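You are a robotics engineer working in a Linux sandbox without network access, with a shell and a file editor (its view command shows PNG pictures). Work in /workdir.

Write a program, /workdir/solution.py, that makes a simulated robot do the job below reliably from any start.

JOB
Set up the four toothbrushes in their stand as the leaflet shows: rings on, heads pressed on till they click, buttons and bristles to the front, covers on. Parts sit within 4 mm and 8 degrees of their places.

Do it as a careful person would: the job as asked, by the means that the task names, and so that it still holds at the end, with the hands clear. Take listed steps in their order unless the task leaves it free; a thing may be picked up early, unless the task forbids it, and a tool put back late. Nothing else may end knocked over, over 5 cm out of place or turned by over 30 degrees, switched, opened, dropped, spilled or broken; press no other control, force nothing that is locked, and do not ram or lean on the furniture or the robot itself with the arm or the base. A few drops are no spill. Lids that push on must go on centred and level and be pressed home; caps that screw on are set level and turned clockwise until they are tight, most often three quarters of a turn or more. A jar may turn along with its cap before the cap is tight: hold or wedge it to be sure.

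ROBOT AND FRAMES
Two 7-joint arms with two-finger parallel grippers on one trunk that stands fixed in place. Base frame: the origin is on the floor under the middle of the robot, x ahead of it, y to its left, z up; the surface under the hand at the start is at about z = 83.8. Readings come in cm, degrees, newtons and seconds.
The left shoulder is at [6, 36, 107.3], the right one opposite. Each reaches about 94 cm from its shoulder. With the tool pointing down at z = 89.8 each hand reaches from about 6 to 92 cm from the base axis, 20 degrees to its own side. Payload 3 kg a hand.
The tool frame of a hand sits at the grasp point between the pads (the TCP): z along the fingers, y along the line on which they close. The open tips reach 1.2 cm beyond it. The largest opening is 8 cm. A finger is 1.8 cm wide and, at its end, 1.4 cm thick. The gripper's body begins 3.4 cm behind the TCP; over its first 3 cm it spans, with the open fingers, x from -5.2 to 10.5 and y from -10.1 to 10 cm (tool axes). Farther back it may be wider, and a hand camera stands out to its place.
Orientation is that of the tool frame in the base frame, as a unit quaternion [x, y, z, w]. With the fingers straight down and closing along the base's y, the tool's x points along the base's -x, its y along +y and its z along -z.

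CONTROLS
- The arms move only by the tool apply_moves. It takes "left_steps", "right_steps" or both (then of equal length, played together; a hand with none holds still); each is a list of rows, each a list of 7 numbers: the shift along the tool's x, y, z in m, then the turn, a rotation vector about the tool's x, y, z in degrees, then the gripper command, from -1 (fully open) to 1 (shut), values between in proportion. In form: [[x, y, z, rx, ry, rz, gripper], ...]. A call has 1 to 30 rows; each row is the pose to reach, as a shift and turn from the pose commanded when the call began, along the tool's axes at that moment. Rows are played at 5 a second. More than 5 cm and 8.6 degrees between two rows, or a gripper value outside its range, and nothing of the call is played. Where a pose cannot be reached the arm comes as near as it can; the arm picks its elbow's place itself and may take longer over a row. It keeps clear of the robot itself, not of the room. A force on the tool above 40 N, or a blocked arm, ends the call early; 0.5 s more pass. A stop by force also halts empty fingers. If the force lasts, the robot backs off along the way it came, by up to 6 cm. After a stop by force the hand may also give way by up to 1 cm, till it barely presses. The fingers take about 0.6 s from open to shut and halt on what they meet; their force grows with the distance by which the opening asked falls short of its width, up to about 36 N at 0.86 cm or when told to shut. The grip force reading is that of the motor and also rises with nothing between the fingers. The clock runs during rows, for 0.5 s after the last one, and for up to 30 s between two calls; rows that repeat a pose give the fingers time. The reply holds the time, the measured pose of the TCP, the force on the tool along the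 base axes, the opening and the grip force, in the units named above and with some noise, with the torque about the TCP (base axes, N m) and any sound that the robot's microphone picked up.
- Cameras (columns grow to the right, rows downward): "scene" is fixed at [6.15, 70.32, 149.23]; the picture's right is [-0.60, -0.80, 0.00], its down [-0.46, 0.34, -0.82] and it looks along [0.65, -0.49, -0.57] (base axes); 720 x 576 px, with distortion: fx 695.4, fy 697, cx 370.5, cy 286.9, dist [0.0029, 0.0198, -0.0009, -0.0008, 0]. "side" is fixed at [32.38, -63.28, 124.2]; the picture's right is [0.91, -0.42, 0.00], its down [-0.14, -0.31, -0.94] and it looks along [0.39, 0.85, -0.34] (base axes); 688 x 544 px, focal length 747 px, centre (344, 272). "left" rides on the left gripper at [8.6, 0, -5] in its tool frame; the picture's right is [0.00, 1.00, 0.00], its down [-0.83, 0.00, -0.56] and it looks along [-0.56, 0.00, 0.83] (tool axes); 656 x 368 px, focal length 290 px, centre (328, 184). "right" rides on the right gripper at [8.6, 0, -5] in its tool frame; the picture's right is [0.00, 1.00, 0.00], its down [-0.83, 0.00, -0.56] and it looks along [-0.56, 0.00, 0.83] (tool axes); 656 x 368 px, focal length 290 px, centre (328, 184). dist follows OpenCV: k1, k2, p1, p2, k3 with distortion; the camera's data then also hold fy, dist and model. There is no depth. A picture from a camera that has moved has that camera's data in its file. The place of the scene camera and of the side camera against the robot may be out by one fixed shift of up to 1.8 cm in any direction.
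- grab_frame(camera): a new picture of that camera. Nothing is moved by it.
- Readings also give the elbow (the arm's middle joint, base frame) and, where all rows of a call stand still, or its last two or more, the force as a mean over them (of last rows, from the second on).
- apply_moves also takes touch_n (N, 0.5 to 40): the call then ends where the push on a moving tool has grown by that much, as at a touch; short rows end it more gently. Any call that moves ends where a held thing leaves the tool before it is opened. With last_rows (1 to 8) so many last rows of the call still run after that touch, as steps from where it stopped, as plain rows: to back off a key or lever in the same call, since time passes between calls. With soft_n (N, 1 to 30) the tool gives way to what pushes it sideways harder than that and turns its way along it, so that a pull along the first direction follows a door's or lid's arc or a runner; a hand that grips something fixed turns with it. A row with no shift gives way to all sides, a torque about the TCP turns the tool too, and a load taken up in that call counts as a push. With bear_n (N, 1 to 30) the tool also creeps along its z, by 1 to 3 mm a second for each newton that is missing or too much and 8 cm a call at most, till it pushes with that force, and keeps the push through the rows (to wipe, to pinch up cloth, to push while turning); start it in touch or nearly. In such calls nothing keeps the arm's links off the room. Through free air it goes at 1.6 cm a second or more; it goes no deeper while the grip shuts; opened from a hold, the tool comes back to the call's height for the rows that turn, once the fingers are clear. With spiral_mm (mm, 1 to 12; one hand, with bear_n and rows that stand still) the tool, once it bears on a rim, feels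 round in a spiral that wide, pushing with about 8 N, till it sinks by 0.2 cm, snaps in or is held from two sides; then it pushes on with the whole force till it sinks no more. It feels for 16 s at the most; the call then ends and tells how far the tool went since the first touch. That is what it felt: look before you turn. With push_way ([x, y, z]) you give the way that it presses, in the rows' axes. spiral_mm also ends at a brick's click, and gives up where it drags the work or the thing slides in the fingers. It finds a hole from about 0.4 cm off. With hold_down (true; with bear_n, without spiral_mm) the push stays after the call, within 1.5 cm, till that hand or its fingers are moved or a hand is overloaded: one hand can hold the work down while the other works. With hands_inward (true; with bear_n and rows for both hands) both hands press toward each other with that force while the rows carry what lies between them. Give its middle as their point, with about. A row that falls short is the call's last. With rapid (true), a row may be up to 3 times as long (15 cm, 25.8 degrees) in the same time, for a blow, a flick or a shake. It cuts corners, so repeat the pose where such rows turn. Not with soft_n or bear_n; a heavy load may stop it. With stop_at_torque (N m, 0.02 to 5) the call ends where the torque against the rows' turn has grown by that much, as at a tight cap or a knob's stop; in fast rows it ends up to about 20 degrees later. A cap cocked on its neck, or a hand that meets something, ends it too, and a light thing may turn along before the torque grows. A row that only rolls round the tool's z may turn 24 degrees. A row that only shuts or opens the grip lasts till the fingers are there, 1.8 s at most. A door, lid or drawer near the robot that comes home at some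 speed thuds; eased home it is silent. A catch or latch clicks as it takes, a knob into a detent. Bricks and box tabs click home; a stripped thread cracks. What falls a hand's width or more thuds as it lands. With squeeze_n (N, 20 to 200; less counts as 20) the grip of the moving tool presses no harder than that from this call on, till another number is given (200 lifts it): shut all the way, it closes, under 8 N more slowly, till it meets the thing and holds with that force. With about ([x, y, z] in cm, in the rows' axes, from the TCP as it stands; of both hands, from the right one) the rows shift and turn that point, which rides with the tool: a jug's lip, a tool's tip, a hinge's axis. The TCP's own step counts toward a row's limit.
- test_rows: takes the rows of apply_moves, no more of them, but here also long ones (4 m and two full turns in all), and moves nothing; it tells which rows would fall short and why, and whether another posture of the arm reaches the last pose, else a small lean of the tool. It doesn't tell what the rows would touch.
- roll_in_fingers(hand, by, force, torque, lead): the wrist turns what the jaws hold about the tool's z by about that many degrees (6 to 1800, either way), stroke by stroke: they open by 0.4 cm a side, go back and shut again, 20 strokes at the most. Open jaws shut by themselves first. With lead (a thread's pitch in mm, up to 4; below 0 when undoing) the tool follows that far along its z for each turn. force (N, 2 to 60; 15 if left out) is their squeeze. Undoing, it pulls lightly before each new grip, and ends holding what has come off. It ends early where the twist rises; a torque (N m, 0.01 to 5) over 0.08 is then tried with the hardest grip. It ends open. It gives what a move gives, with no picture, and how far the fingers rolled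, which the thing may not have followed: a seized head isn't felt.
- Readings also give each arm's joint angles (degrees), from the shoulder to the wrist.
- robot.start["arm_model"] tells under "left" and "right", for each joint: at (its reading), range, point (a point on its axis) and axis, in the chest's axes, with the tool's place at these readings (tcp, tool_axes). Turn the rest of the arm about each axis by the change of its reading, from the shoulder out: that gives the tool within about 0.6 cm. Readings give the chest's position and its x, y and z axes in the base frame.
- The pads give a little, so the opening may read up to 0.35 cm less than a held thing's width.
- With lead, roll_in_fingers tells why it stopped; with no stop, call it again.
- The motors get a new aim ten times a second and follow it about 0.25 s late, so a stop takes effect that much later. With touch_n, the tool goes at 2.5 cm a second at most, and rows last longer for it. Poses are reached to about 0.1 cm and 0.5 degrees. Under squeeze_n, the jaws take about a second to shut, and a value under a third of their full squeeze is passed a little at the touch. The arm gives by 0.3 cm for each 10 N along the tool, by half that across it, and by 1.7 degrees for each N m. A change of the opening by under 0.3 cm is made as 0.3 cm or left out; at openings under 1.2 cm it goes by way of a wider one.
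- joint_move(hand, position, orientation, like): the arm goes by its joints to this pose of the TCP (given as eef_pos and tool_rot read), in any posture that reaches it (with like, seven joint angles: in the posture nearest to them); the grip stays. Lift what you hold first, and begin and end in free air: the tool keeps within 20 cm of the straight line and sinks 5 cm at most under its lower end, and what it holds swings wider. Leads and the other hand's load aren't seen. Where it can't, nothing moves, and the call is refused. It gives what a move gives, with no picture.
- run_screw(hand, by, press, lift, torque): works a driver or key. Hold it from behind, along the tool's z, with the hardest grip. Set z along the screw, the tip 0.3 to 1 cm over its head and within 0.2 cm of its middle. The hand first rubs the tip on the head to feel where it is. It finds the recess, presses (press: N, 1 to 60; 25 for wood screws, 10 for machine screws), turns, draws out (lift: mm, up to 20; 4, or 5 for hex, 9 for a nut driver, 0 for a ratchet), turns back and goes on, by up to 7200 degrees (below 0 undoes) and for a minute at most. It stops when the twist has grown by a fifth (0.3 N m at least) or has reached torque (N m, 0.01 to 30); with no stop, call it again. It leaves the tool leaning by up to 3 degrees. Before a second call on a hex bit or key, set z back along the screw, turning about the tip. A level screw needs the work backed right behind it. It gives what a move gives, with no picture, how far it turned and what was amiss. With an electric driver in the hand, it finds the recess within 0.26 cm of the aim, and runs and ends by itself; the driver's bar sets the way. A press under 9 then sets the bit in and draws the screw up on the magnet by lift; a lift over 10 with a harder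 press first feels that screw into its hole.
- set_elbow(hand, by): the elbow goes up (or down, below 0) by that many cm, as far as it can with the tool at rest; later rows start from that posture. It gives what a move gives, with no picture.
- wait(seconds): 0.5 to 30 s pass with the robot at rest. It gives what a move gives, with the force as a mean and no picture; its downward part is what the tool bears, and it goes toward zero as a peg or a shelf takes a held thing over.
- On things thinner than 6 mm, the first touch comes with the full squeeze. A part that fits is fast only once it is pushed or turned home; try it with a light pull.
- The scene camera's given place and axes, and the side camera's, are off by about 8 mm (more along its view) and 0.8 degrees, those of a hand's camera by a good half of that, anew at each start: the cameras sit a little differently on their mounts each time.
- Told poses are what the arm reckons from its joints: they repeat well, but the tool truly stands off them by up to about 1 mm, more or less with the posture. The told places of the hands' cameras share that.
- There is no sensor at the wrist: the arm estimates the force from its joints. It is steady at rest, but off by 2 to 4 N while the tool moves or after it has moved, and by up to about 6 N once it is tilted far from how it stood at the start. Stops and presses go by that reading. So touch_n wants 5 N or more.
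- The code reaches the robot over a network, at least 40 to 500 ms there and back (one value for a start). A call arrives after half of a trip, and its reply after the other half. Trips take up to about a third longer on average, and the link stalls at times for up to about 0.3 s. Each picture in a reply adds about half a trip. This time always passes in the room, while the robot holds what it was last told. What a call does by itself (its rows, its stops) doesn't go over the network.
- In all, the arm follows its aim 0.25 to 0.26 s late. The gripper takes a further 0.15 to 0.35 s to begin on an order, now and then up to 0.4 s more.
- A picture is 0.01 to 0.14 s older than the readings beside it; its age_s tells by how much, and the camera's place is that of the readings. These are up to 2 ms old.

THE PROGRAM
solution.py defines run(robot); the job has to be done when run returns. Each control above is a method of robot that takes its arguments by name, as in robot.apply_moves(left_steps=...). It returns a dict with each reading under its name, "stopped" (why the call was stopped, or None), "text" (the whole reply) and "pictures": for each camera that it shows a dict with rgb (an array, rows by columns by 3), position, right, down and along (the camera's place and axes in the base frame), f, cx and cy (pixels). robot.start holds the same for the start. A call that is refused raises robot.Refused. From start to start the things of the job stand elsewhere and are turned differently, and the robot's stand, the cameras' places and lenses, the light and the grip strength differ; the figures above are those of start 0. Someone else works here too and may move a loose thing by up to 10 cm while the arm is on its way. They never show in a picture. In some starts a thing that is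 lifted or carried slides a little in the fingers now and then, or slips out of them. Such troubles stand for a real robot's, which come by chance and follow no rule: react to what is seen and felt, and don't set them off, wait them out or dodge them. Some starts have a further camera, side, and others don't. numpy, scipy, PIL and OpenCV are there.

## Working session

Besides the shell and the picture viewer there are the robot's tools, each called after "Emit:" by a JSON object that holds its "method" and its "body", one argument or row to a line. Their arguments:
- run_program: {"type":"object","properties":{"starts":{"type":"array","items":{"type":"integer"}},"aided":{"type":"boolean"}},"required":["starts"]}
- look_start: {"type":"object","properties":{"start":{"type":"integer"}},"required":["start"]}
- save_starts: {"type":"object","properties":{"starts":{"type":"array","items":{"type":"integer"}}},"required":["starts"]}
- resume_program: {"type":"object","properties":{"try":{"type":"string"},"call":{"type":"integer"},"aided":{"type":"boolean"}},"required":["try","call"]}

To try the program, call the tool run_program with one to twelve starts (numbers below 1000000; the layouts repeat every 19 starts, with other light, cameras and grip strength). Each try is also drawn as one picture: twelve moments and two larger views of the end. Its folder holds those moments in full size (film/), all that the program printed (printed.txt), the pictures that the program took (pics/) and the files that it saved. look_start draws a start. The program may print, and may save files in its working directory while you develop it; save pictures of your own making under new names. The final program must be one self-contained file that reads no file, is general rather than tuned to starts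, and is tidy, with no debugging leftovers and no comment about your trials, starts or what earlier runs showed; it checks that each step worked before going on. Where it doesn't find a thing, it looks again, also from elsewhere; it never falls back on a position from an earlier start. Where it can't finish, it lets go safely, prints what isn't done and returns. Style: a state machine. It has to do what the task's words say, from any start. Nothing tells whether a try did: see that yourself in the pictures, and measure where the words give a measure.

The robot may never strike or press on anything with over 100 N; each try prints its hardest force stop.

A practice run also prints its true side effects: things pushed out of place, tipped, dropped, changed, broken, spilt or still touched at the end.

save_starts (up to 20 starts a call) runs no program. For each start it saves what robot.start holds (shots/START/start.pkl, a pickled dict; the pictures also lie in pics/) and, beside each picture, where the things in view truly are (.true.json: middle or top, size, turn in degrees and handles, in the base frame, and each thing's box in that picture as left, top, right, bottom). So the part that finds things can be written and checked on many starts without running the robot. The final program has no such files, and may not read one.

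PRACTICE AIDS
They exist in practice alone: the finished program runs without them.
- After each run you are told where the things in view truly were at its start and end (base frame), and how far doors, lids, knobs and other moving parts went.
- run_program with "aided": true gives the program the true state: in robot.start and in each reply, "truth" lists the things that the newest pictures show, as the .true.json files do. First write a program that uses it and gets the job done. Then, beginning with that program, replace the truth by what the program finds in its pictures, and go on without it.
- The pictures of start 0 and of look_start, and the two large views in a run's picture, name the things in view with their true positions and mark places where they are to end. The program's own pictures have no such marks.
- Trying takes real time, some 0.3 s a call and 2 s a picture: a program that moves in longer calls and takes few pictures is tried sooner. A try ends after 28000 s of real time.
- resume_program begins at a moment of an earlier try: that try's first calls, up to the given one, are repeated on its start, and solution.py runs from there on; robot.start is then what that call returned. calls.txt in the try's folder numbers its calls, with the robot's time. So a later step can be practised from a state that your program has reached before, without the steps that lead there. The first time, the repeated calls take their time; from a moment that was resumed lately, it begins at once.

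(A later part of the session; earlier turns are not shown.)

View /workdir/view/a.png

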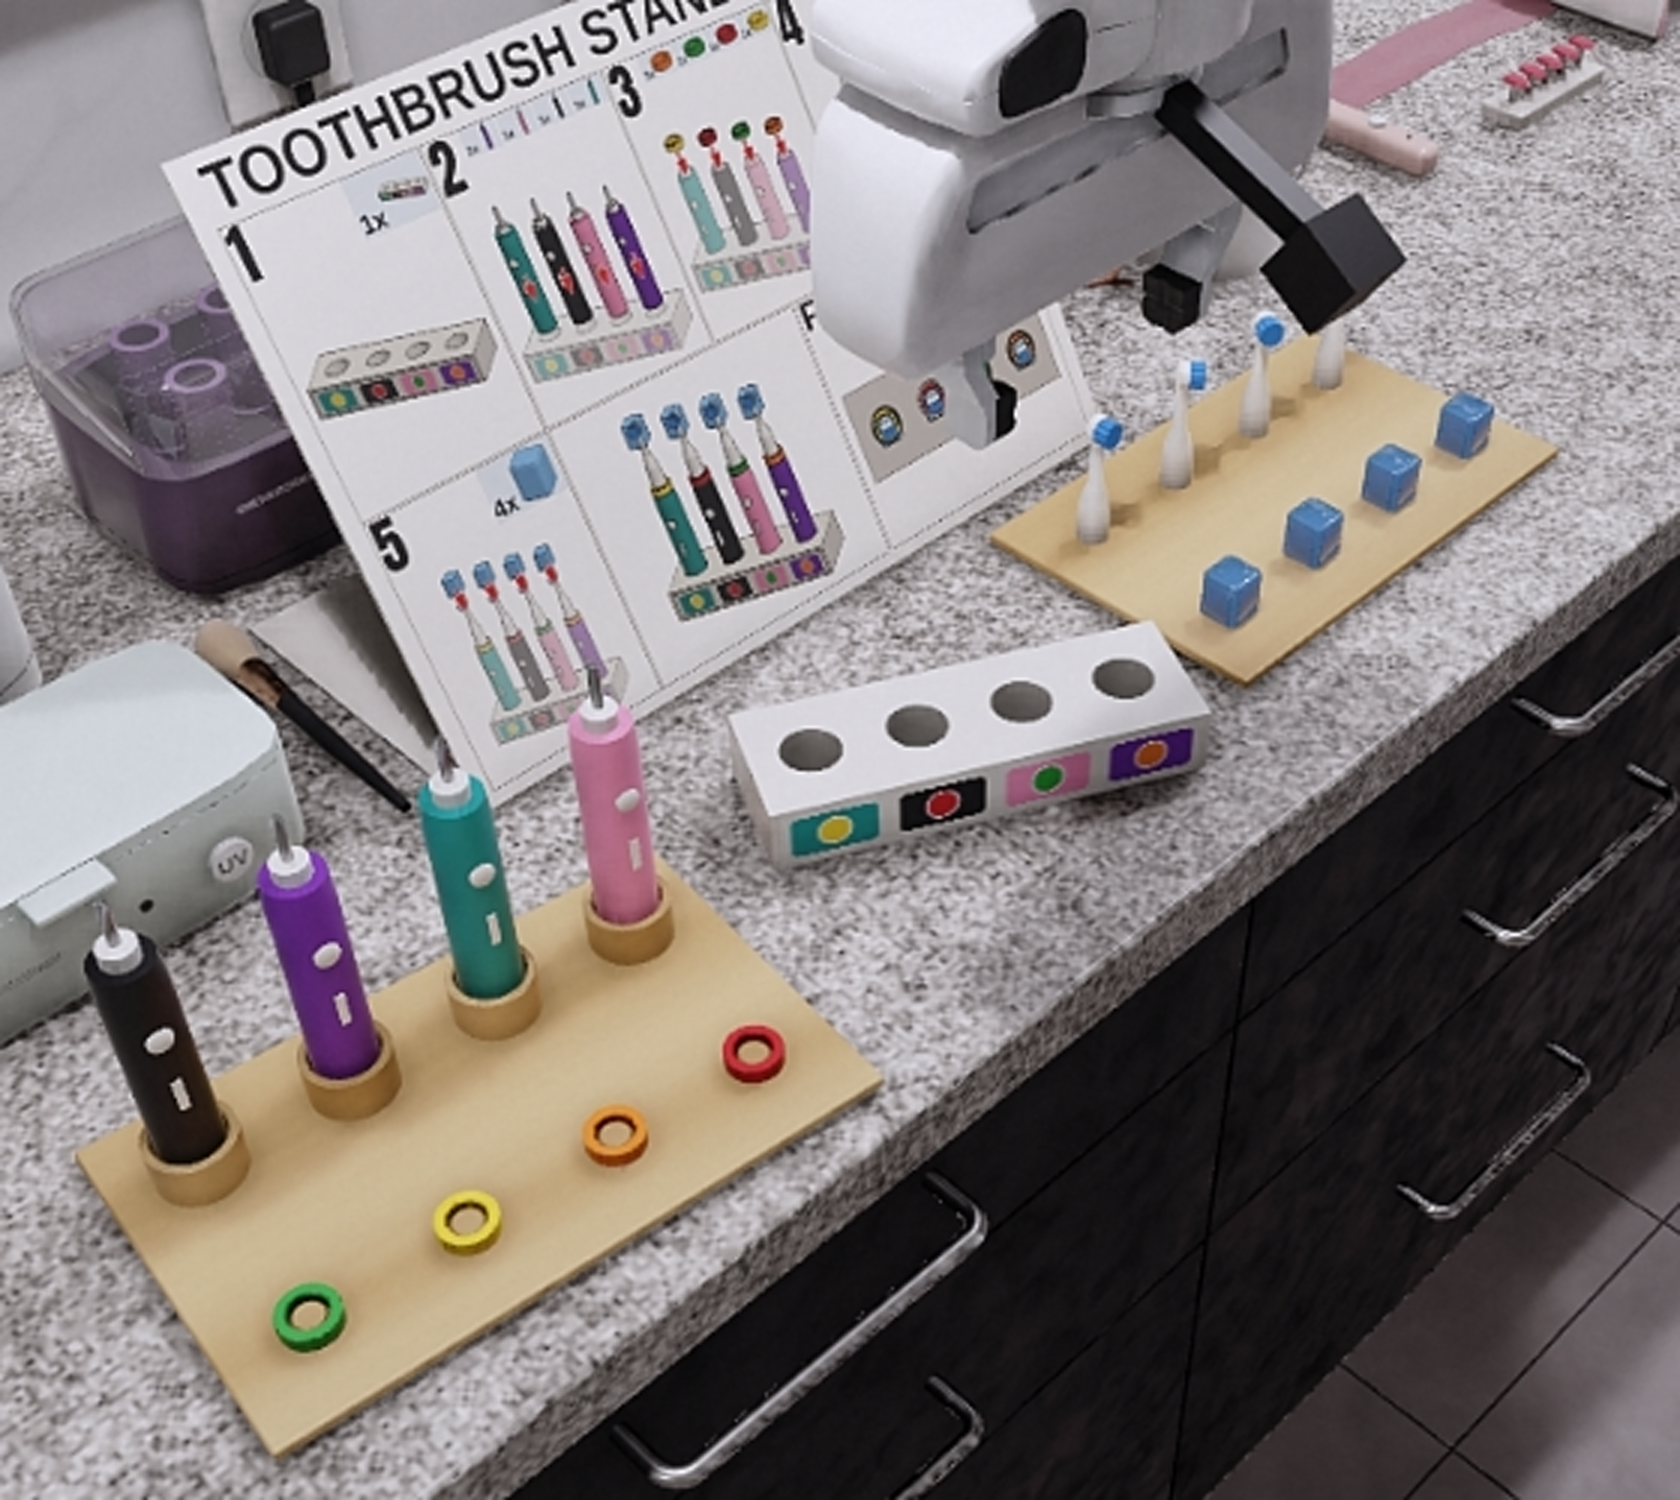

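View /workdir/view/sides.png

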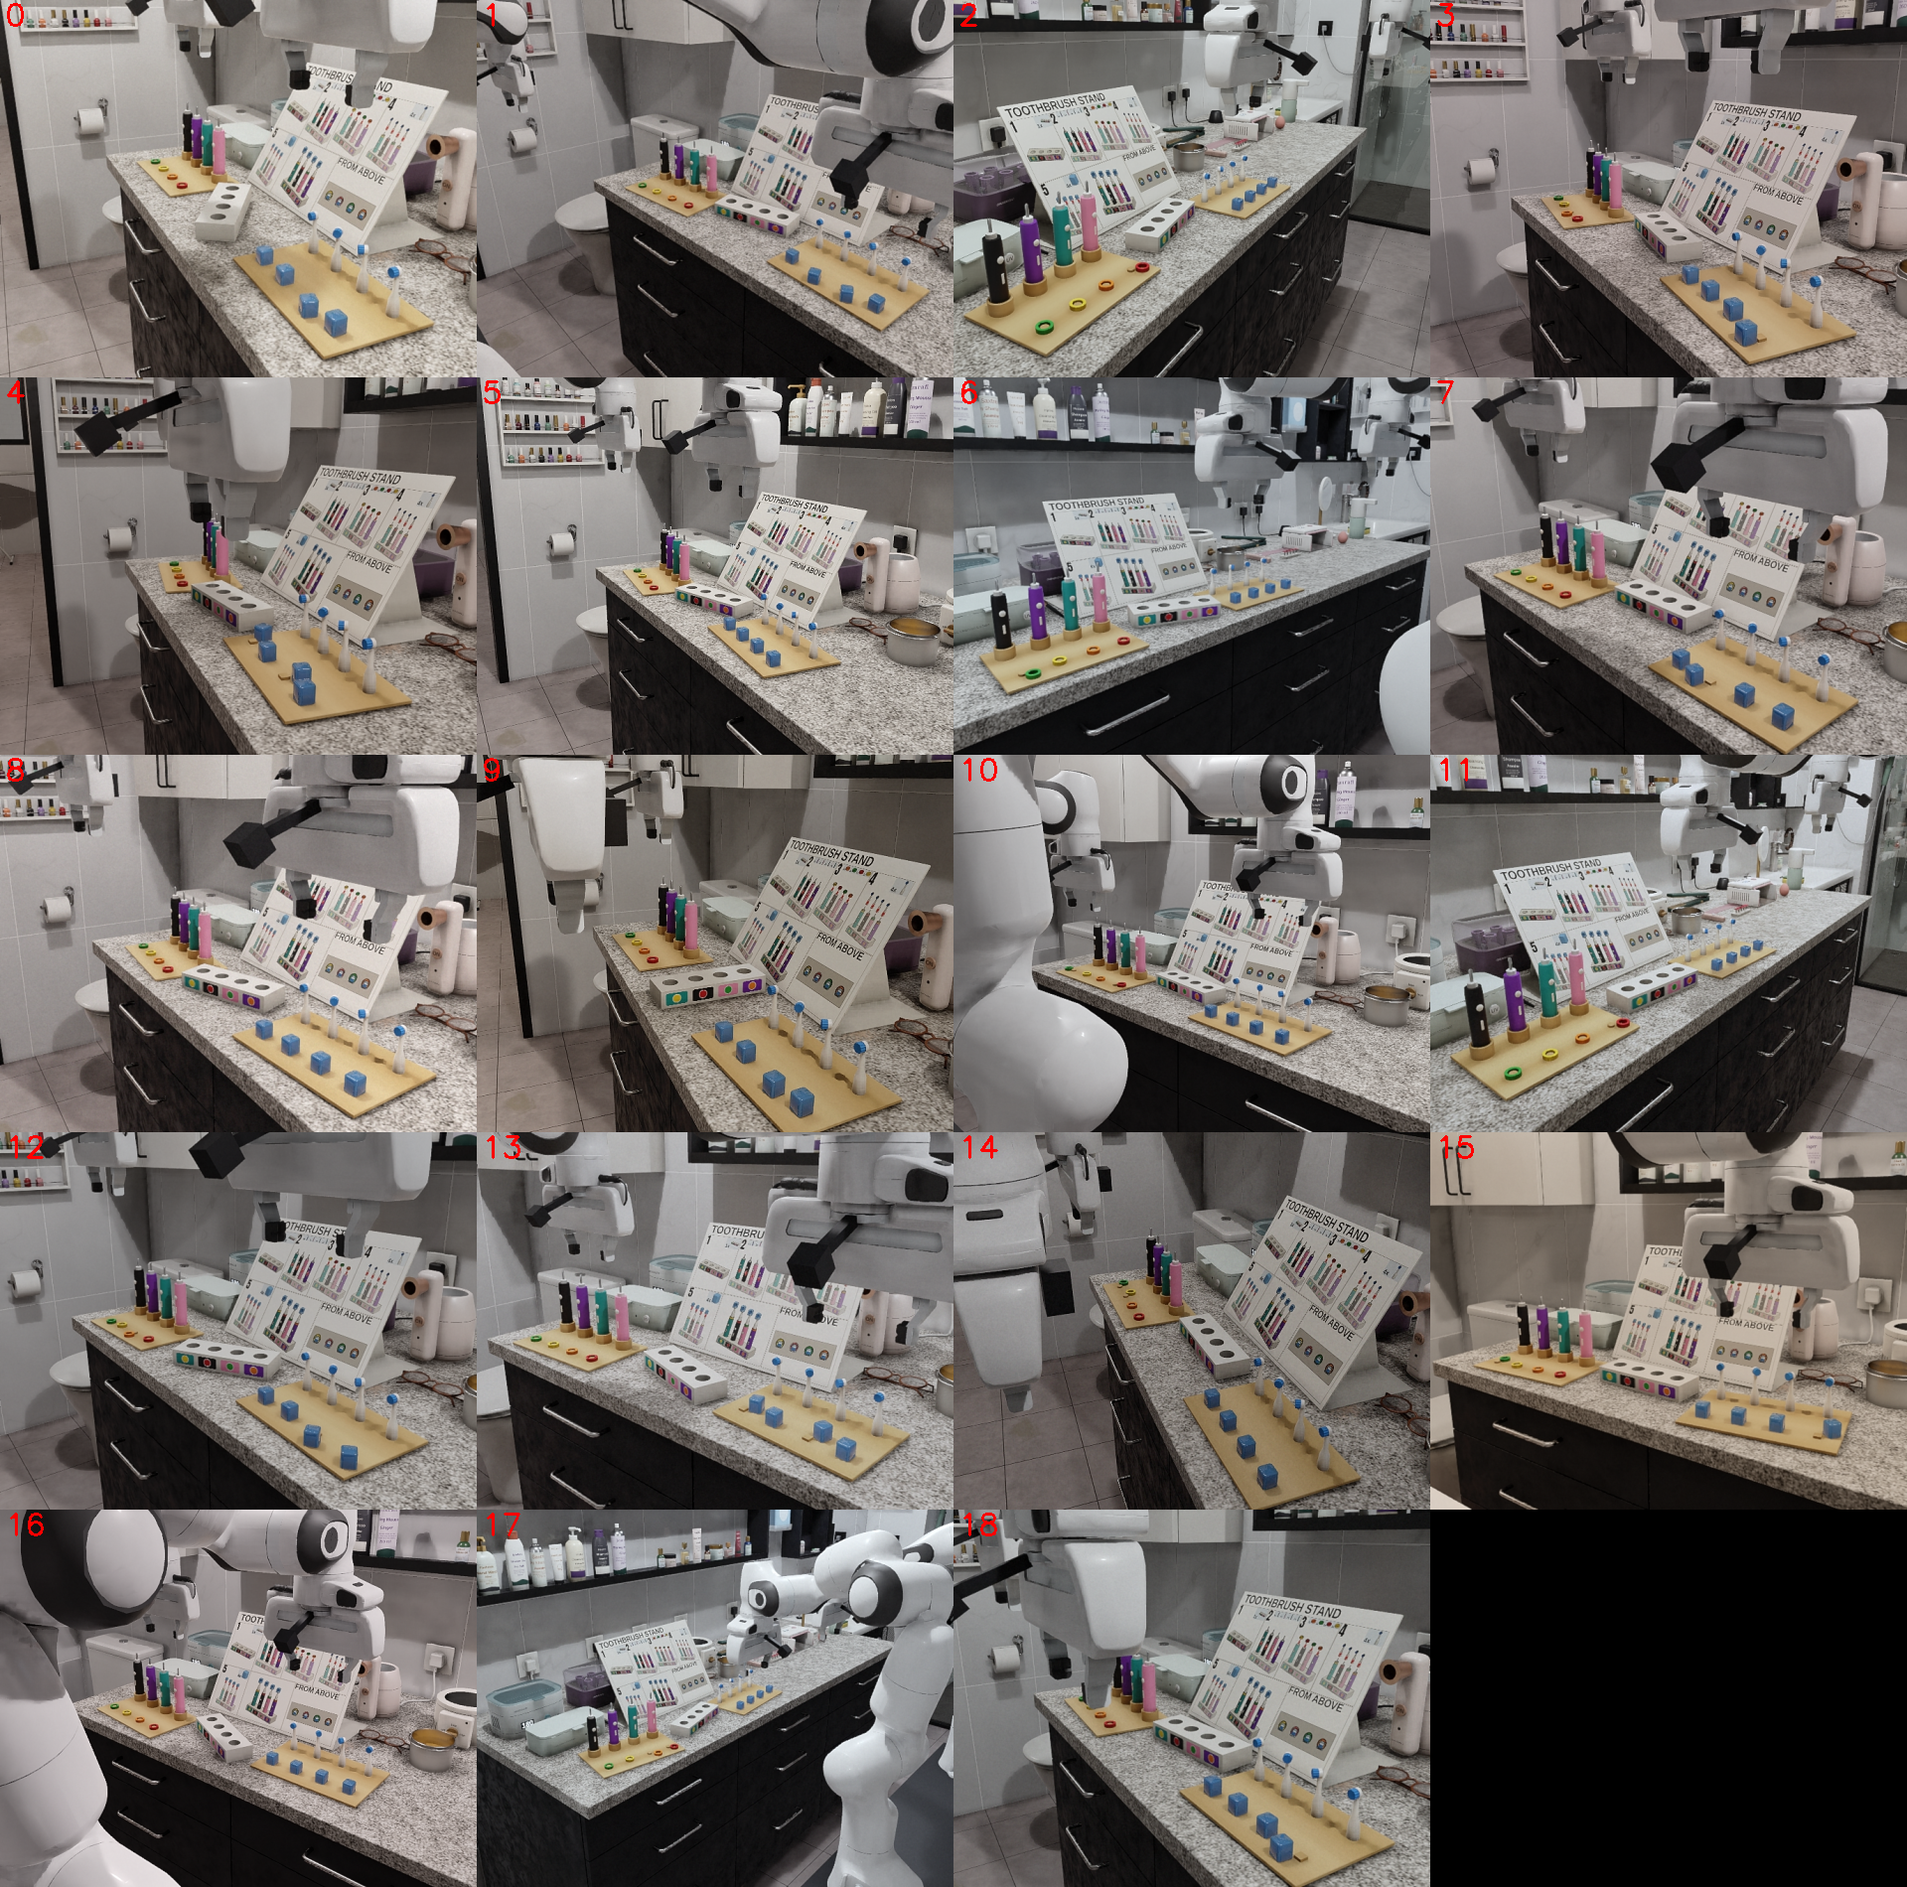

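```bash
cd /workdir; cat > dev/lib0.py <<'E'
import numpy as np, pickle, math
from scipy.spatial.transform import Rotation as Rot
def tool_R(az, tilt, flip=False):
    a,t=math.radians(az),math.radians(tilt)
    z=np.array([math.sin(t)*math.cos(a),math.sin(t)*math.sin(a),-math.cos(t)])
    y=np.array([-math.sin(a),math.cos(a),0.])
    if flip: y=-y
    return np.column_stack([np.cross(y,z),y,z])
class Bot:
    def __init__(s,robot):
        s.r=robot; s.last=robot.start; s.grip={'left':-1.,'right':-1.}; s.n=0; s.log=[]
        for h in s.grip: s.grip[h]=1-2*min(8,robot.start[h+'_finger_gap'])/8
    def pose(s,h):
        return np.array(s.last[h+'_eef_pos']),Rot.from_quat(s.last[h+'_tool_rot']).as_matrix()
    def call(s,name,**k):
        r=getattr(s.r,name)(**k)
        if 'left_eef_pos' in r: s.last=r
        return r
    def move(s,h,p=None,R=None,gap=None,step=3.,turn=7.,hold=1,**k):
        if gap is not None: s.grip[h]=1-2*gap/8
        p0,R0=s.pose(h)
        p=p0 if p is None else np.array(p,float); R=R0 if R is None else R
        d=R0.T@(p-p0); w=Rot.from_matrix(R0.T@R).as_rotvec(degrees=True)
        n=max(1,int(math.ceil(max(np.linalg.norm(d)/step,np.linalg.norm(w)/turn))))
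        if n+hold>30:
            f=(28-hold)/n
            s.move(h,p0+(p-p0)*f,R0@Rot.from_rotvec(w*f,degrees=True).as_matrix(),None,step,turn,0,**k)
            return s.move(h,p,R,None,step,turn,hold,**k)
        rows=[list(d/100*min(i,n)/n)+list(w*min(i,n)/n)+[s.grip[h]] for i in range(1,n+1+hold)]
        r=s.call('apply_moves',**{h+'_steps':[[float(x) for x in row] for row in rows]},**k)
        p1,R1=s.pose(h)
        print(f"move {h} t={r['time']} err",np.round(p1-p,2),round(float(np.linalg.norm(Rot.from_matrix(R1.T@R).as_rotvec(degrees=True))),2),'F',r[h+'_ft_force'],'gap',r[h+'_finger_gap'],r[h+'_finger_force'],'stop',r['stopped'],'q',r[h+'_joint angles'])
        return r
    def snap(s,cam,tag=''):
        r=s.call('grab_frame',camera=cam)
        s.log.append(dict(r,tag=tag,cam=cam))
        return r
    def save(s,name='log.pkl'):
        pickle.dump(s.log,open(name,'wb'))
E
cat > solution.py <<'E'
import sys, os
sys.path.insert(0,'/workdir/dev')
from lib0 import *
def run(robot):
    print(os.getcwd(), [a for a in dir(robot) if not a.startswith('_')])
    b=Bot(robot)
    r=b.move('left',[62,45,112],tool_R(0,0))
    print(r['text']); print(r.keys(), list(r.get('pictures',{})))
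    r=b.snap('left'); print(r['text']); print(r.keys())
    # handles from the front
    b.move('left',[68,46.4,106],tool_R(0,0)); b.snap('left')
    b.move('left',[74.4,46.4,102],tool_R(0,0)); b.snap('left')
    b.move('left',[74.4,46.4,102],tool_R(0,30)); b.snap('left')
    b.move('left',[72,46.4,103],tool_R(0,30)); b.snap('left')
    b.move('left',[62,46.4,103],tool_R(0,0))
    b.move('left',[65.4,46.2,104],tool_R(0,0)); b.snap('left')
    b.move('left',[66,21.4,104],tool_R(0,0)); 
    b.move('left',[68.2,21.4,93],tool_R(-34,0)); b.snap('left')
    b.move('left',[68.2,21.4,104],tool_R(0,0))
    b.move('left',[76,21.4,108],tool_R(0,25)); b.snap('left')
    b.move('left',[60,35,115],tool_R(0,0))
    b.move('right',[66.2,-5.3,100],tool_R(0,0)); b.snap('right')
    b.move('right',[66.2,-5.3,89],tool_R(0,0)); b.snap('right')
    b.move('right',[66.2,-5.3,96],tool_R(0,0))
    b.move('right',[75.2,-2.1,95],tool_R(0,0)); b.snap('right')
    b.move('right',[75.2,-5.5,95],tool_R(0,25)); b.snap('right')
    b.move('right',[65,-13.8,97],tool_R(0,0))
    b.move('right',[65,-13.8,89],tool_R(0,0)); b.snap('right')
    b.move('right',[65,-13.8,100],tool_R(0,0))
    r=robot.test_rows(right_steps=[[0,0,0,0,0,0,-1],[-0.4,0,0,0,0,0,-1]]); print(r)
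    b.save()
E
```

```text
(no output)
```

Emit:
{"method": "run_program", "body": {
  "starts": [0],
  "aided": true
}}

```text
start 0: the program ran to its end; ended at 38 s after 34 calls; force stops 0; side effects: none; picture: runs/002_start0/film.png
truly, at the start (base frame, cm): toothbrush stand middle [68.2, 21.4, 85.6], turned -124.0 degrees; teal toothbrush handle middle [74.4, 46.4, 92.0], turned -89.0 degrees; yellow marker ring middle [65.3, 52.8, 85.0], turned -89.0 degrees; blue brush cover middle [66.3, 1.3, 85.8], turned -91.0 degrees; black toothbrush handle middle [74.1, 59.6, 92.0], turned -89.0 degrees; red marker ring middle [65.5, 39.6, 85.0], turned -89.0 degrees; blue brush cover middle [66.2, -5.3, 85.8], turned -91.0 degrees; pink toothbrush handle middle [74.5, 39.8, 92.0], turned -89.0 degrees; green marker ring middle [65.1, 59.4, 85.0], turned -89.0 degrees; blue brush cover middle [65.0, -13.8, 85.8], turned 74.0 degrees; purple toothbrush handle middle [74.2, 53.0, 92.0], turned -89.0 degrees; orange marker ring middle [65.4, 46.2, 85.0], turned -89.0 degrees; blue brush cover middle [66.1, -18.5, 85.8], turned -91.0 degrees; white brush head middle [75.2, 1.2, 88.2], turned -91.0 degrees; white brush head middle [75.2, -5.5, 88.2], turned -51.0 degrees; white brush head middle [75.1, -12.0, 88.2], turned -121.0 degrees
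truly, at the end (base frame, cm): toothbrush stand middle [68.2, 21.4, 85.6], turned -124.0 degrees; teal toothbrush handle middle [74.4, 46.4, 92.0], turned -89.0 degrees; yellow marker ring middle [65.3, 52.8, 85.0], turned -89.0 degrees; blue brush cover middle [66.3, 1.3, 85.8], turned -91.0 degrees; black toothbrush handle middle [74.1, 59.6, 92.0], turned -89.0 degrees; red marker ring middle [65.5, 39.6, 85.0], turned -89.0 degrees; blue brush cover middle [66.2, -5.3, 85.8], turned -91.0 degrees; pink toothbrush handle middle [74.5, 39.8, 92.0], turned -89.0 degrees; green marker ring middle [65.1, 59.4, 85.0], turned -89.0 degrees; blue brush cover middle [65.0, -13.8, 85.8], turned 74.0 degrees; purple toothbrush handle middle [74.2, 53.0, 92.0], turned -89.0 degrees; orange marker ring middle [65.4, 46.2, 85.0], turned -89.0 degrees; blue brush cover middle [66.1, -18.5, 85.8], turned -91.0 degrees; white brush head middle [75.2, 1.2, 88.2], turned -91.0 degrees; white brush head middle [75.2, -5.5, 88.2], turned -51.0 degrees; white brush head middle [75.1, -12.0, 88.2], turned -121.0 degrees
 cm and 0.0 degrees; no clear posture reaches the last pose from here)', 'right hand would fall short': 'row 2 (row 2: the arm is stretched; short by 22.7 cm and 0.0 degrees; no clear posture reaches the last pose from here)', 'truth': [{'name': 'toothbrush stand', 'centre': [68.2, 21.4, 85.6], 'size': [20.8, 7.0, 3.6], 'yaw': -124.0, 'tilt': 0, 'foot_top_z': [83.8, 87.4]}, {'name': 'teal toothbrush handle', 'centre': [74.4, 46.4, 92.0], 'size': [2.7, 2.7, 14.9], 'yaw': -89.0, 'tilt': 0, 'foot_top_z': [84.6, 99.5]}, {'name': 'yellow marker ring', 'centre': [65.3, 52.8, 85.0], 'size': [2.5, 2.5, 0.8], 'yaw': -89.0, 'tilt': 0, 'foot_top_z': [84.6, 85.4]}, {'name': 'blue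 brush cover', 'centre': [66.3, 1.3, 85.8], 'size': [2.3, 2.3, 2.5], 'yaw': -91.0, 'tilt': 0, 'foot_top_z': [84.6, 87.1]}, {'name': 'black toothbrush handle', 'centre': [74.1, 59.6, 92.0], 'size': [2.7, 2.7, 14.9], 'yaw': -89.0, 'tilt': 0, 'foot_top_z': [84.6, 99.5]}, {'name': 'red marker ring', 'centre': [65.5, 39.6, 85.0], 'size': [2.5, 2.5, 0.8], 'yaw': -89.0, 'tilt': 0, 'foot_top_z': [84.6, 85.4]}, {'name': 'blue brush cover', 'centre': [66.2, -5.3, 85.8], 'size': [2.3, 2.3, 2.5], 'yaw': -91.0, 'tilt': 0, 'foot_top_z': [84.6, 87.1]}, {'name': 'pink toothbrush handle', 'centre': [74.5, 39.8, 92.0], 'size': [2.7, 2.7, 14.9], 'yaw': -89.0, 'tilt': 0, 'foot_top_z': [84.6, 99.5]}, {'name': 'green marker ring', 'centre': [65.1, 59.4, 85.0], 'size': [2.5, 2.5, 0.8], 'yaw': -89.0, 'tilt': 0, 'foot_top_z': [84.6, 85.4]}, {'name': 'blue brush cover', 'centre': [65.0, -13.8, 85.8], 'size': [2.3, 2.3, 2.5], 'yaw': 74.0, 'tilt': 0, 'foot_top_z': [84.6, 87.1]}, {'name': 'purple toothbrush handle', 'centre': [74.2, 53.0, 92.0], 'size': [2.7, 2.7, 14.9], 'yaw': -89.0, 'tilt': 0, 'foot_top_z': [84.6, 99.5]}, {'name': 'orange marker ring', 'centre': [65.4, 46.2, 85.0], 'size': [2.5, 2.5, 0.8], 'yaw': -89.0, 'tilt': 0, 'foot_top_z': [84.6, 85.4]}, {'name': 'blue brush cover', 'centre': [66.1, -18.5, 85.8], 'size': [2.3, 2.3, 2.5], 'yaw': -91.0, 'tilt': 0, 'foot_top_z': [84.6, 87.1]}, {'name': 'white brush head', 'centre': [75.2, 1.2, 88.2], 'size': [1.8, 1.9, 7.2], 'yaw': -91.0, 'tilt': 0, 'foot_top_z': [84.6, 91.8]}, {'name': 'white brush head', 'centre': [75.2, -5.5, 88.2], 'size': [1.8, 1.9, 7.2], 'yaw': -51.0, 'tilt': 0, 'foot_top_z': [84.6, 91.8]}, {'name': 'white brush head', 'centre': [75.1, -12.0, 88.2], 'size': [1.8, 1.9, 7.2], 'yaw': -121.0, 'tilt': 0, 'foot_top_z': [84.6, 91.8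]}], 'pictures': {}}
```

```bash
cd /workdir; ls . runs/002_start0 runs/002_start0/pics | head -70; cut -c1-420 runs/002_start0/printed.txt | head -90; head -20 runs/002_start0/calls.txt
```

```text
.:
dev
pics
runs
shots
solution.py
start0
view

runs/002_start0:
calls.txt
film
film.png
log.pkl
pics
printed.txt
solution.py

runs/002_start0/pics:
000_left.json
000_left.png
000_right.json
000_right.png
000_scene.json
000_scene.png
000_side.json
000_side.png
002_left.json
002_left.png
004_left.json
004_left.png
007_left.json
007_left.png
009_left.json
009_left.png
011_left.json
011_left.png
015_left.json
015_left.png
019_left.json
019_left.png
022_left.json
022_left.png
026_right.json
026_right.png
028_right.json
028_right.png
032_right.json
032_right.png
034_right.json
034_right.png
038_right.json
038_right.png
/workdir/runs/002_start0 ['Refused', 'start']
move left t=2.6 err [-0.03  0.01  0.03] 0.0 F [-0.2, -0.3, 0.4] gap 7.99 0.1 stop None q [-2.2, 1.5, -7.0, 109.3, 0.2, 69.2, -9.3]
time: 2.6
left_eef_pos: [61.97, 45.01, 112.03]
left_tool_rot: [0.0, 1.0, 0.0, 0.0]
left_ft_force: [-0.2, -0.3, 0.4]
left_moment: [0.0, 0.28, -0.06]
left_finger_gap: 7.99
left_finger_force: 0.1
left_joint angles: [-2.2, 1.5, -7.0, 109.3, 0.2, 69.2, -9.3]
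left_elbow: [15.0, 37.39, 138.69]
right_eef_pos: [58.07, -25.05, 116.97]
right_tool_rot: [0.0, 1.0, 0.0, 0.0]
right_ft_force: [0.4, -0.1, 0.2]
right_moment: [-0.02, -0.04, -0.06]
right_finger_gap: 7.99
right_finger_force: 0.1
right_joint angles: [6.1, -5.5, 5.5, 110.4, 0.5, 75.1, 11.4]
right_elbow: [11.02, -34.71, 139.49]
left joints allow a turn about the tool's z of: [200.0, -120.0]
chest position: [-0.0, 0.01, 107.3]
chest axes: [[1.0, 0.0001, 0.0], [-0.0001, 1.0, -0.0001], [0.0, 0.0001, 1.0]]
dict_keys(['stopped', 'text', 'time', 'left_eef_pos', 'left_tool_rot', 'left_ft_force', 'left_moment', 'left_finger_gap', 'left_finger_force', 'left_joint angles', 'left_elbow', 'right_eef_pos', 'right_tool_rot', 'right_ft_force', 'right_moment', 'right_finger_gap', 'right_finger_force', 'right_joint angles', 'right_elbow', "left joints allow a turn about the tool's z of", 'chest position', 'chest axes', 'truth', 'pi
taken
dict_keys(['stopped', 'text', 'taken', 'truth', 'pictures'])
move left t=4.2 err [ 0.03  0.   -0.02] 0.11 F [-0.9, -1.2, 0.7] gap 7.99 0.0 stop None q [-3.1, 14.6, -7.1, 101.0, 2.0, 64.5, -10.8]
move left t=5.8 err [ 0.07  0.03 -0.03] 0.11 F [0.2, 0.1, 0.2] gap 7.99 0.0 stop None q [-3.5, 28.2, -6.4, 86.7, 3.3, 65.3, -10.5]
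move left t=7.8 err [-0.09  0.02  0.03] 0.31 F [0.9, -1.9, 1.2] gap 7.99 0.1 stop None q [-6.7, 17.0, -1.6, 114.7, 14.2, 18.8, -20.5]
move left t=9.1 err [0.03 0.01 0.03] 0.26 F [1.0, -1.7, 1.4] gap 7.99 0.0 stop None q [-7.2, 12.7, -1.5, 119.1, 14.8, 19.1, -21.2]
move left t=11.0 err [-0.05 -0.09  0.06] 0.32 F [0.3, -0.7, 0.3] gap 7.99 0.0 stop None q [-4.9, 5.8, -5.7, 117.5, 0.6, 56.5, -10.8]
move left t=12.3 err [ 0.08  0.   -0.12] 0.47 F [-0.7, 0.0, -0.9] gap 7.99 0.1 stop None q [-4.7, 11.4, -5.4, 108.5, 1.1, 60.6, -10.4]
move left t=15.1 err [-0.03  0.    0.07] 0.26 F [-1.0, -1.0, -0.2] gap 7.99 0.0 stop None q [9.7, 13.4, 4.2, 105.6, -0.8, 61.1, 14.2]
move left t=16.9 err [0.02 0.05 0.06] 0.45 F [-1.5, -0.2, 0.0] gap 7.99 0.1 stop None q [6.4, 24.7, 7.5, 106.4, -4.6, 48.9, -17.6]
move left t=18.9 err [ 0.01 -0.03 -0.05] 0.2 F [0.5, -0.2, 0.7] gap 7.99 0.1 stop None q [10.0, 17.2, 3.6, 100.2, -1.1, 62.6, 13.8]
move left t=20.5 err [-0.05  0.01 -0.02] 0.21 F [0.0, -2.6, 1.2] gap 7.99 0.0 stop None q [11.4, 17.6, 1.1, 101.7, -9.2, 36.6, 18.5]
move left t=23.1 err [-0.02  0.04 -0.05] 0.23 F [0.3, 0.2, 0.0] gap 7.99 0.1 stop None q [3.2, -4.1, -2.1, 111.8, -0.2, 72.0, 1.1]
move right t=25.9 err [ 0.01  0.01 -0.11] 0.0 F [0.6, 0.7, 0.0] gap 7.99 0.2 stop None q [17.3, 26.4, 11.5, 93.1, -5.9, 61.1, 30.5]
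move right t=27.7 err [-0.01  0.02  0.08] 0.0 F [-0.5, 0.3, 0.0] gap 7.99 0.0 stop None q [18.1, 34.4, 10.2, 97.3, -7.6, 49.0, 31.6]
move right t=29.3 err [-0.03 -0.06  0.06] 0.0 F [1.1, 0.3, -0.2] gap 7.99 0.1 stop None q [17.6, 28.7, 10.9, 95.4, -6.3, 56.5, 30.8]
move right t=30.9 err [-0.01  0.04 -0.08] 0.11 F [-0.4, -0.6, -1.2] gap 7.99 0.0 stop None q [20.6, 50.1, 9.3, 60.8, -7.6, 69.7, 29.3]
move right t=32.7 err [0.08 0.02 0.06] 0.41 F [0.6, -1.3, -0.5] gap 7.99 0.1 stop None q [24.2, 34.6, 0.3, 94.4, -21.5, 29.4, 41.2]
move right t=34.6 err [-0.05 -0.1   0.06] 0.34 F [-0.1, 0.1, -1.2] gap 7.99 0.1 stop None q [12.3, 20.2, 9.1, 106.8, -3.9, 53.5, 22.9]
move right t=36.1 err [-0.03  0.08 -0.07] 0.47 F [-0.9, 0.1, -0.9] gap 7.99 0.1 stop None q [12.9, 27.4, 8.3, 109.1, -5.1, 44.0, 24.2]
move right t=37.9 err [ 0.01 -0.01  0.06] 0.41 F [0.0, 0.4, -0.5] gap 7.99 0.1 stop None q [12.4, 18.0, 9.1, 105.5, -3.6, 56.4, 22.8]
{'stopped': None, 'text': 'right hand would fall short: row 2 (row 2: the arm is stretched; short by 22.7 cm and 0.0 degrees; no clear posture reaches the last pose from here)', 'right hand would fall short': 'row 2 (row 2: the arm is stretched; short by 22.7 cm and 0.0 degrees; no clear posture reaches the last pose from here)', 'truth': [{'name': 'toothbrush stand', 'centre': [68.2, 21.4, 85.6], 'size': [20.8, 7.0,
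1 2.6 s apply_moves
2 2.7 s grab_frame
3 4.2 s apply_moves
4 4.3 s grab_frame
5 5.8 s apply_moves
6 5.9 s grab_frame
7 7.8 s apply_moves
8 7.9 s grab_frame
9 9.1 s apply_moves
10 9.2 s grab_frame
11 11.0 s apply_moves
12 12.3 s apply_moves
13 12.4 s grab_frame
14 15.1 s apply_moves
15 16.9 s apply_moves
16 17.0 s grab_frame
17 18.9 s apply_moves
18 20.5 s apply_moves
19 20.6 s grab_frame
20 23.1 s apply_moves
```

```bash
cd /workdir; cat > dev/mont.py <<'E'
import cv2,numpy as np,pickle
def mont(ims,cols,out,scale=1.0,labels=None):
    ims=[cv2.resize(i,None,fx=scale,fy=scale,interpolation=cv2.INTER_CUBIC if scale>1 else cv2.INTER_AREA) for i in ims]
    h=max(i.shape[0] for i in ims); w=max(i.shape[1] for i in ims)
    o=np.zeros((h*((len(ims)+cols-1)//cols),w*cols,3),np.uint8)
    for k,i in enumerate(ims):
        i=i.copy()
        if i.ndim==2: i=cv2.cvtColor(i,cv2.COLOR_GRAY2RGB)
        cv2.putText(i,str(labels[k] if labels else k),(3,16),0,0.55,(255,0,0),2)
        o[k//cols*h:k//cols*h+i.shape[0],k%cols*w:k%cols*w+i.shape[1]]=i
    cv2.imwrite('/workdir/view/'+out,o[...,::-1])
E
python3 - <<'E'
import sys; sys.path.insert(0,'dev')
from mont import *
L=pickle.load(open('runs/002_start0/log.pkl','rb'))
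ims=[l['pictures'][l['cam']]['rgb'] for l in L]
print({k:v for k,v in L[1]['pictures']['left'].items() if k!='rgb'})
mont(ims[1:],3,'a.png')
E
```

```text
{'position': array([ 59.43,  46.31, 111.12]), 'right': array([5.e-04, 1.e+00, 0.e+00]), 'down': array([ 8.265e-01, -4.000e-04,  5.630e-01]), 'along': array([ 5.630e-01, -2.000e-04, -8.265e-01]), 'f': 290.1, 'cx': 328.0, 'cy': 184.0, 'age_s': 0.033}
```

View /workdir/view/a.png

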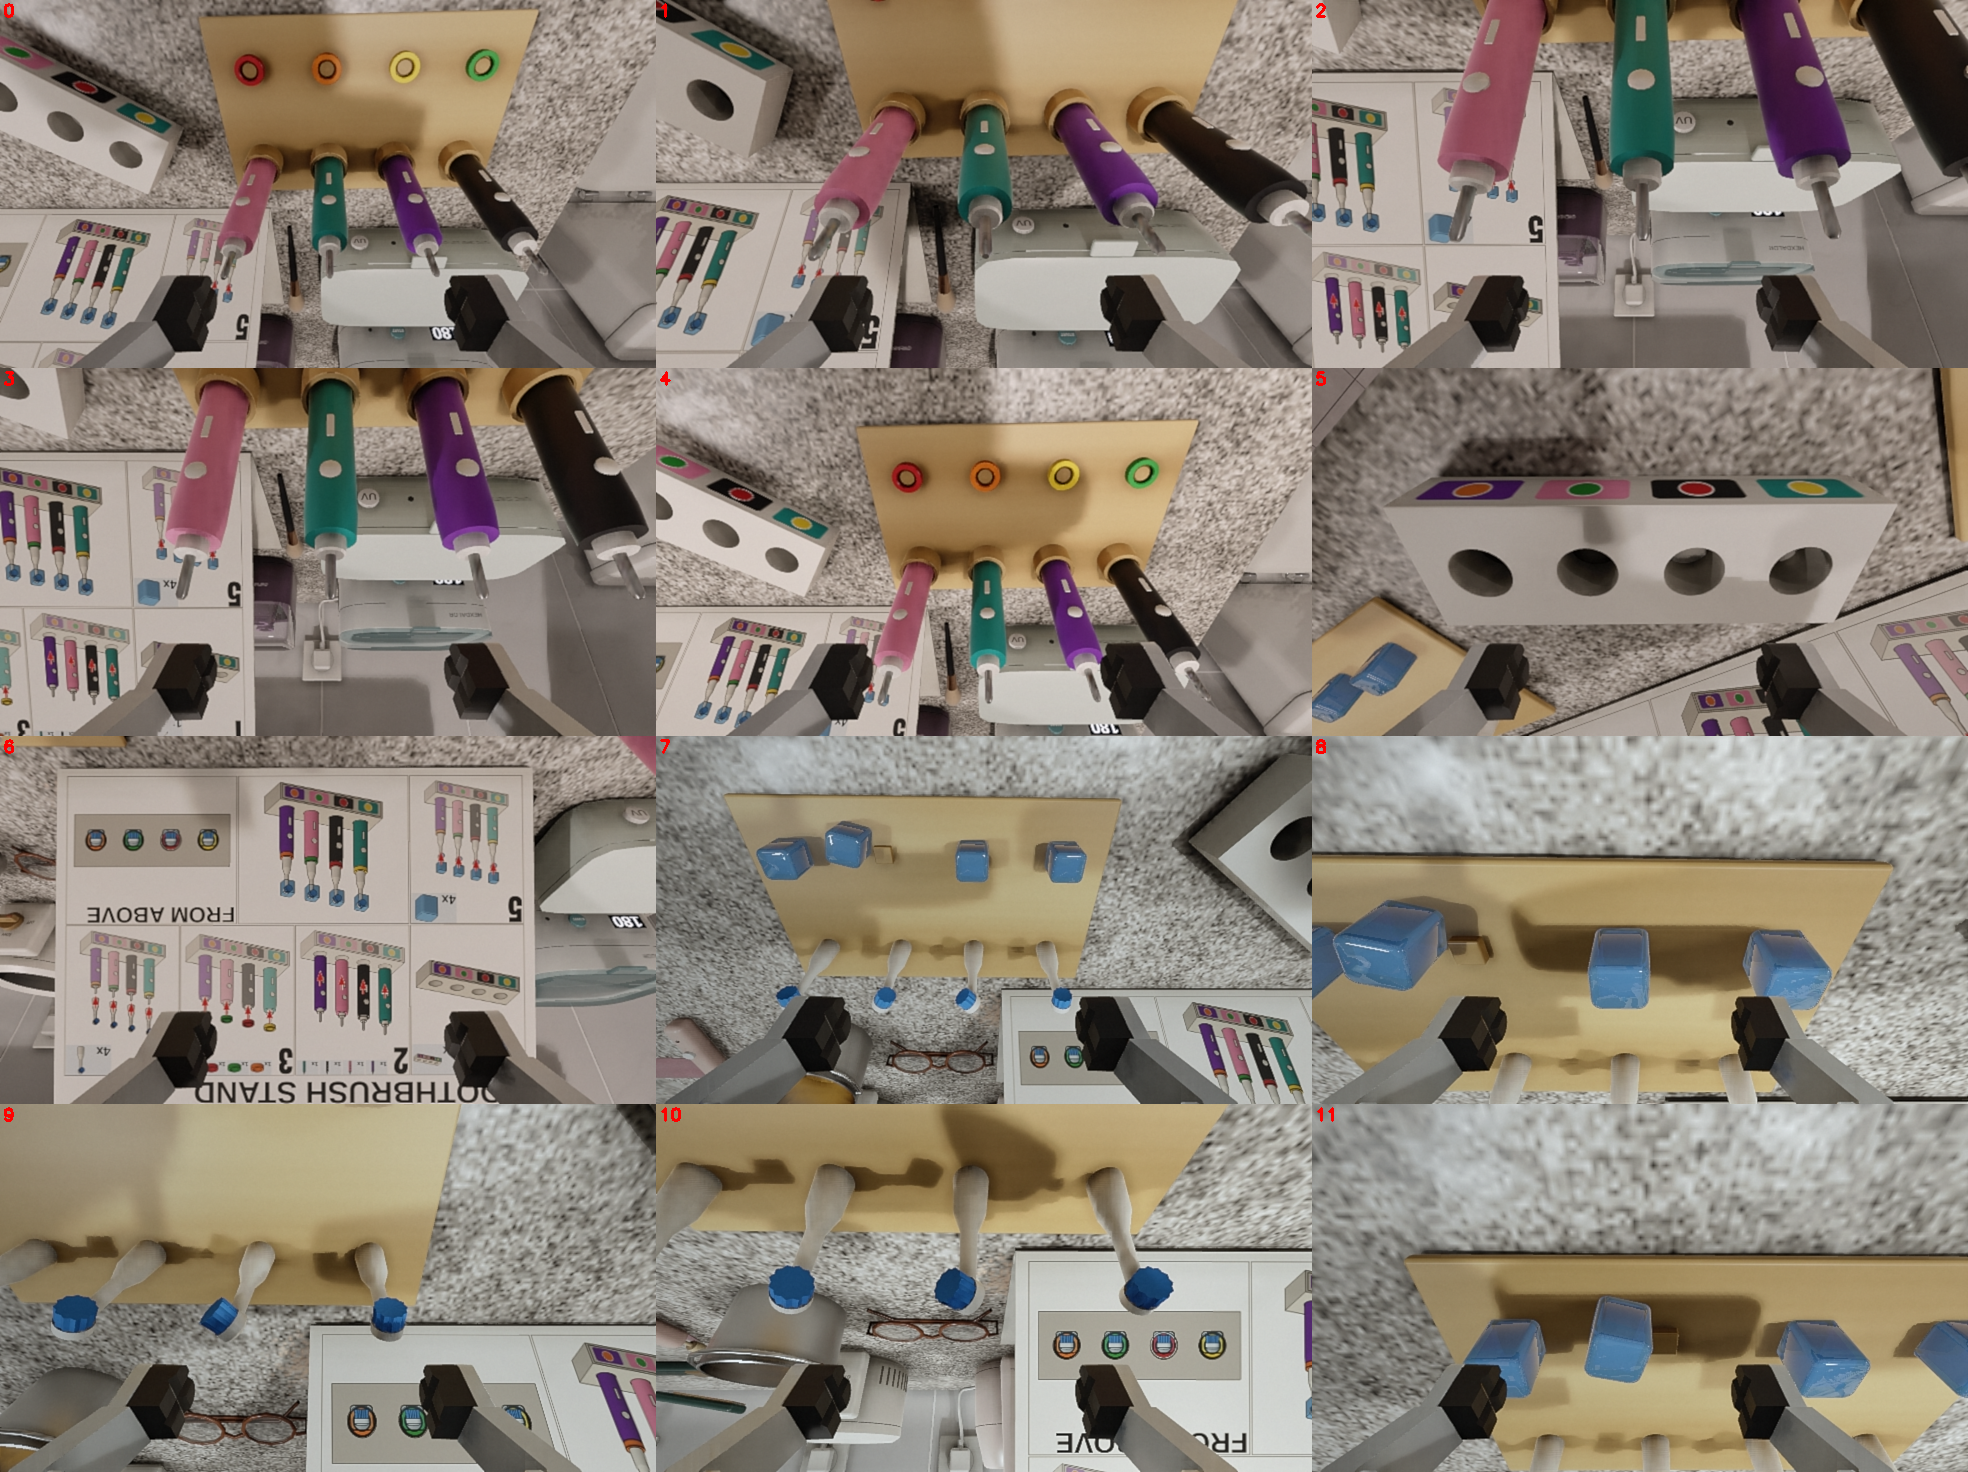

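```bash
cd /workdir; python3 - <<'E'
import sys; sys.path.insert(0,'dev')
from mont import *
L=pickle.load(open('runs/002_start0/log.pkl','rb'))
ims=[l['pictures'][l['cam']]['rgb'] for l in L][1:]
def crop(k,x,y,w=150,h=110): return ims[k][y:y+h,x:x+w][::-1,::-1]
mont([crop(10,390,190,200,110),crop(6,255,35,150,150),crop(2,260,140,200,120),crop(8,240,175,200,120),crop(8,0,150,200,120),crop(11,240,175,200,120),crop(10,250,50,200,170),crop(10,400,50,200,170),crop(4,280,70,200,120)],3,'a.png',3.2)
E
```

```text
(no output)
```

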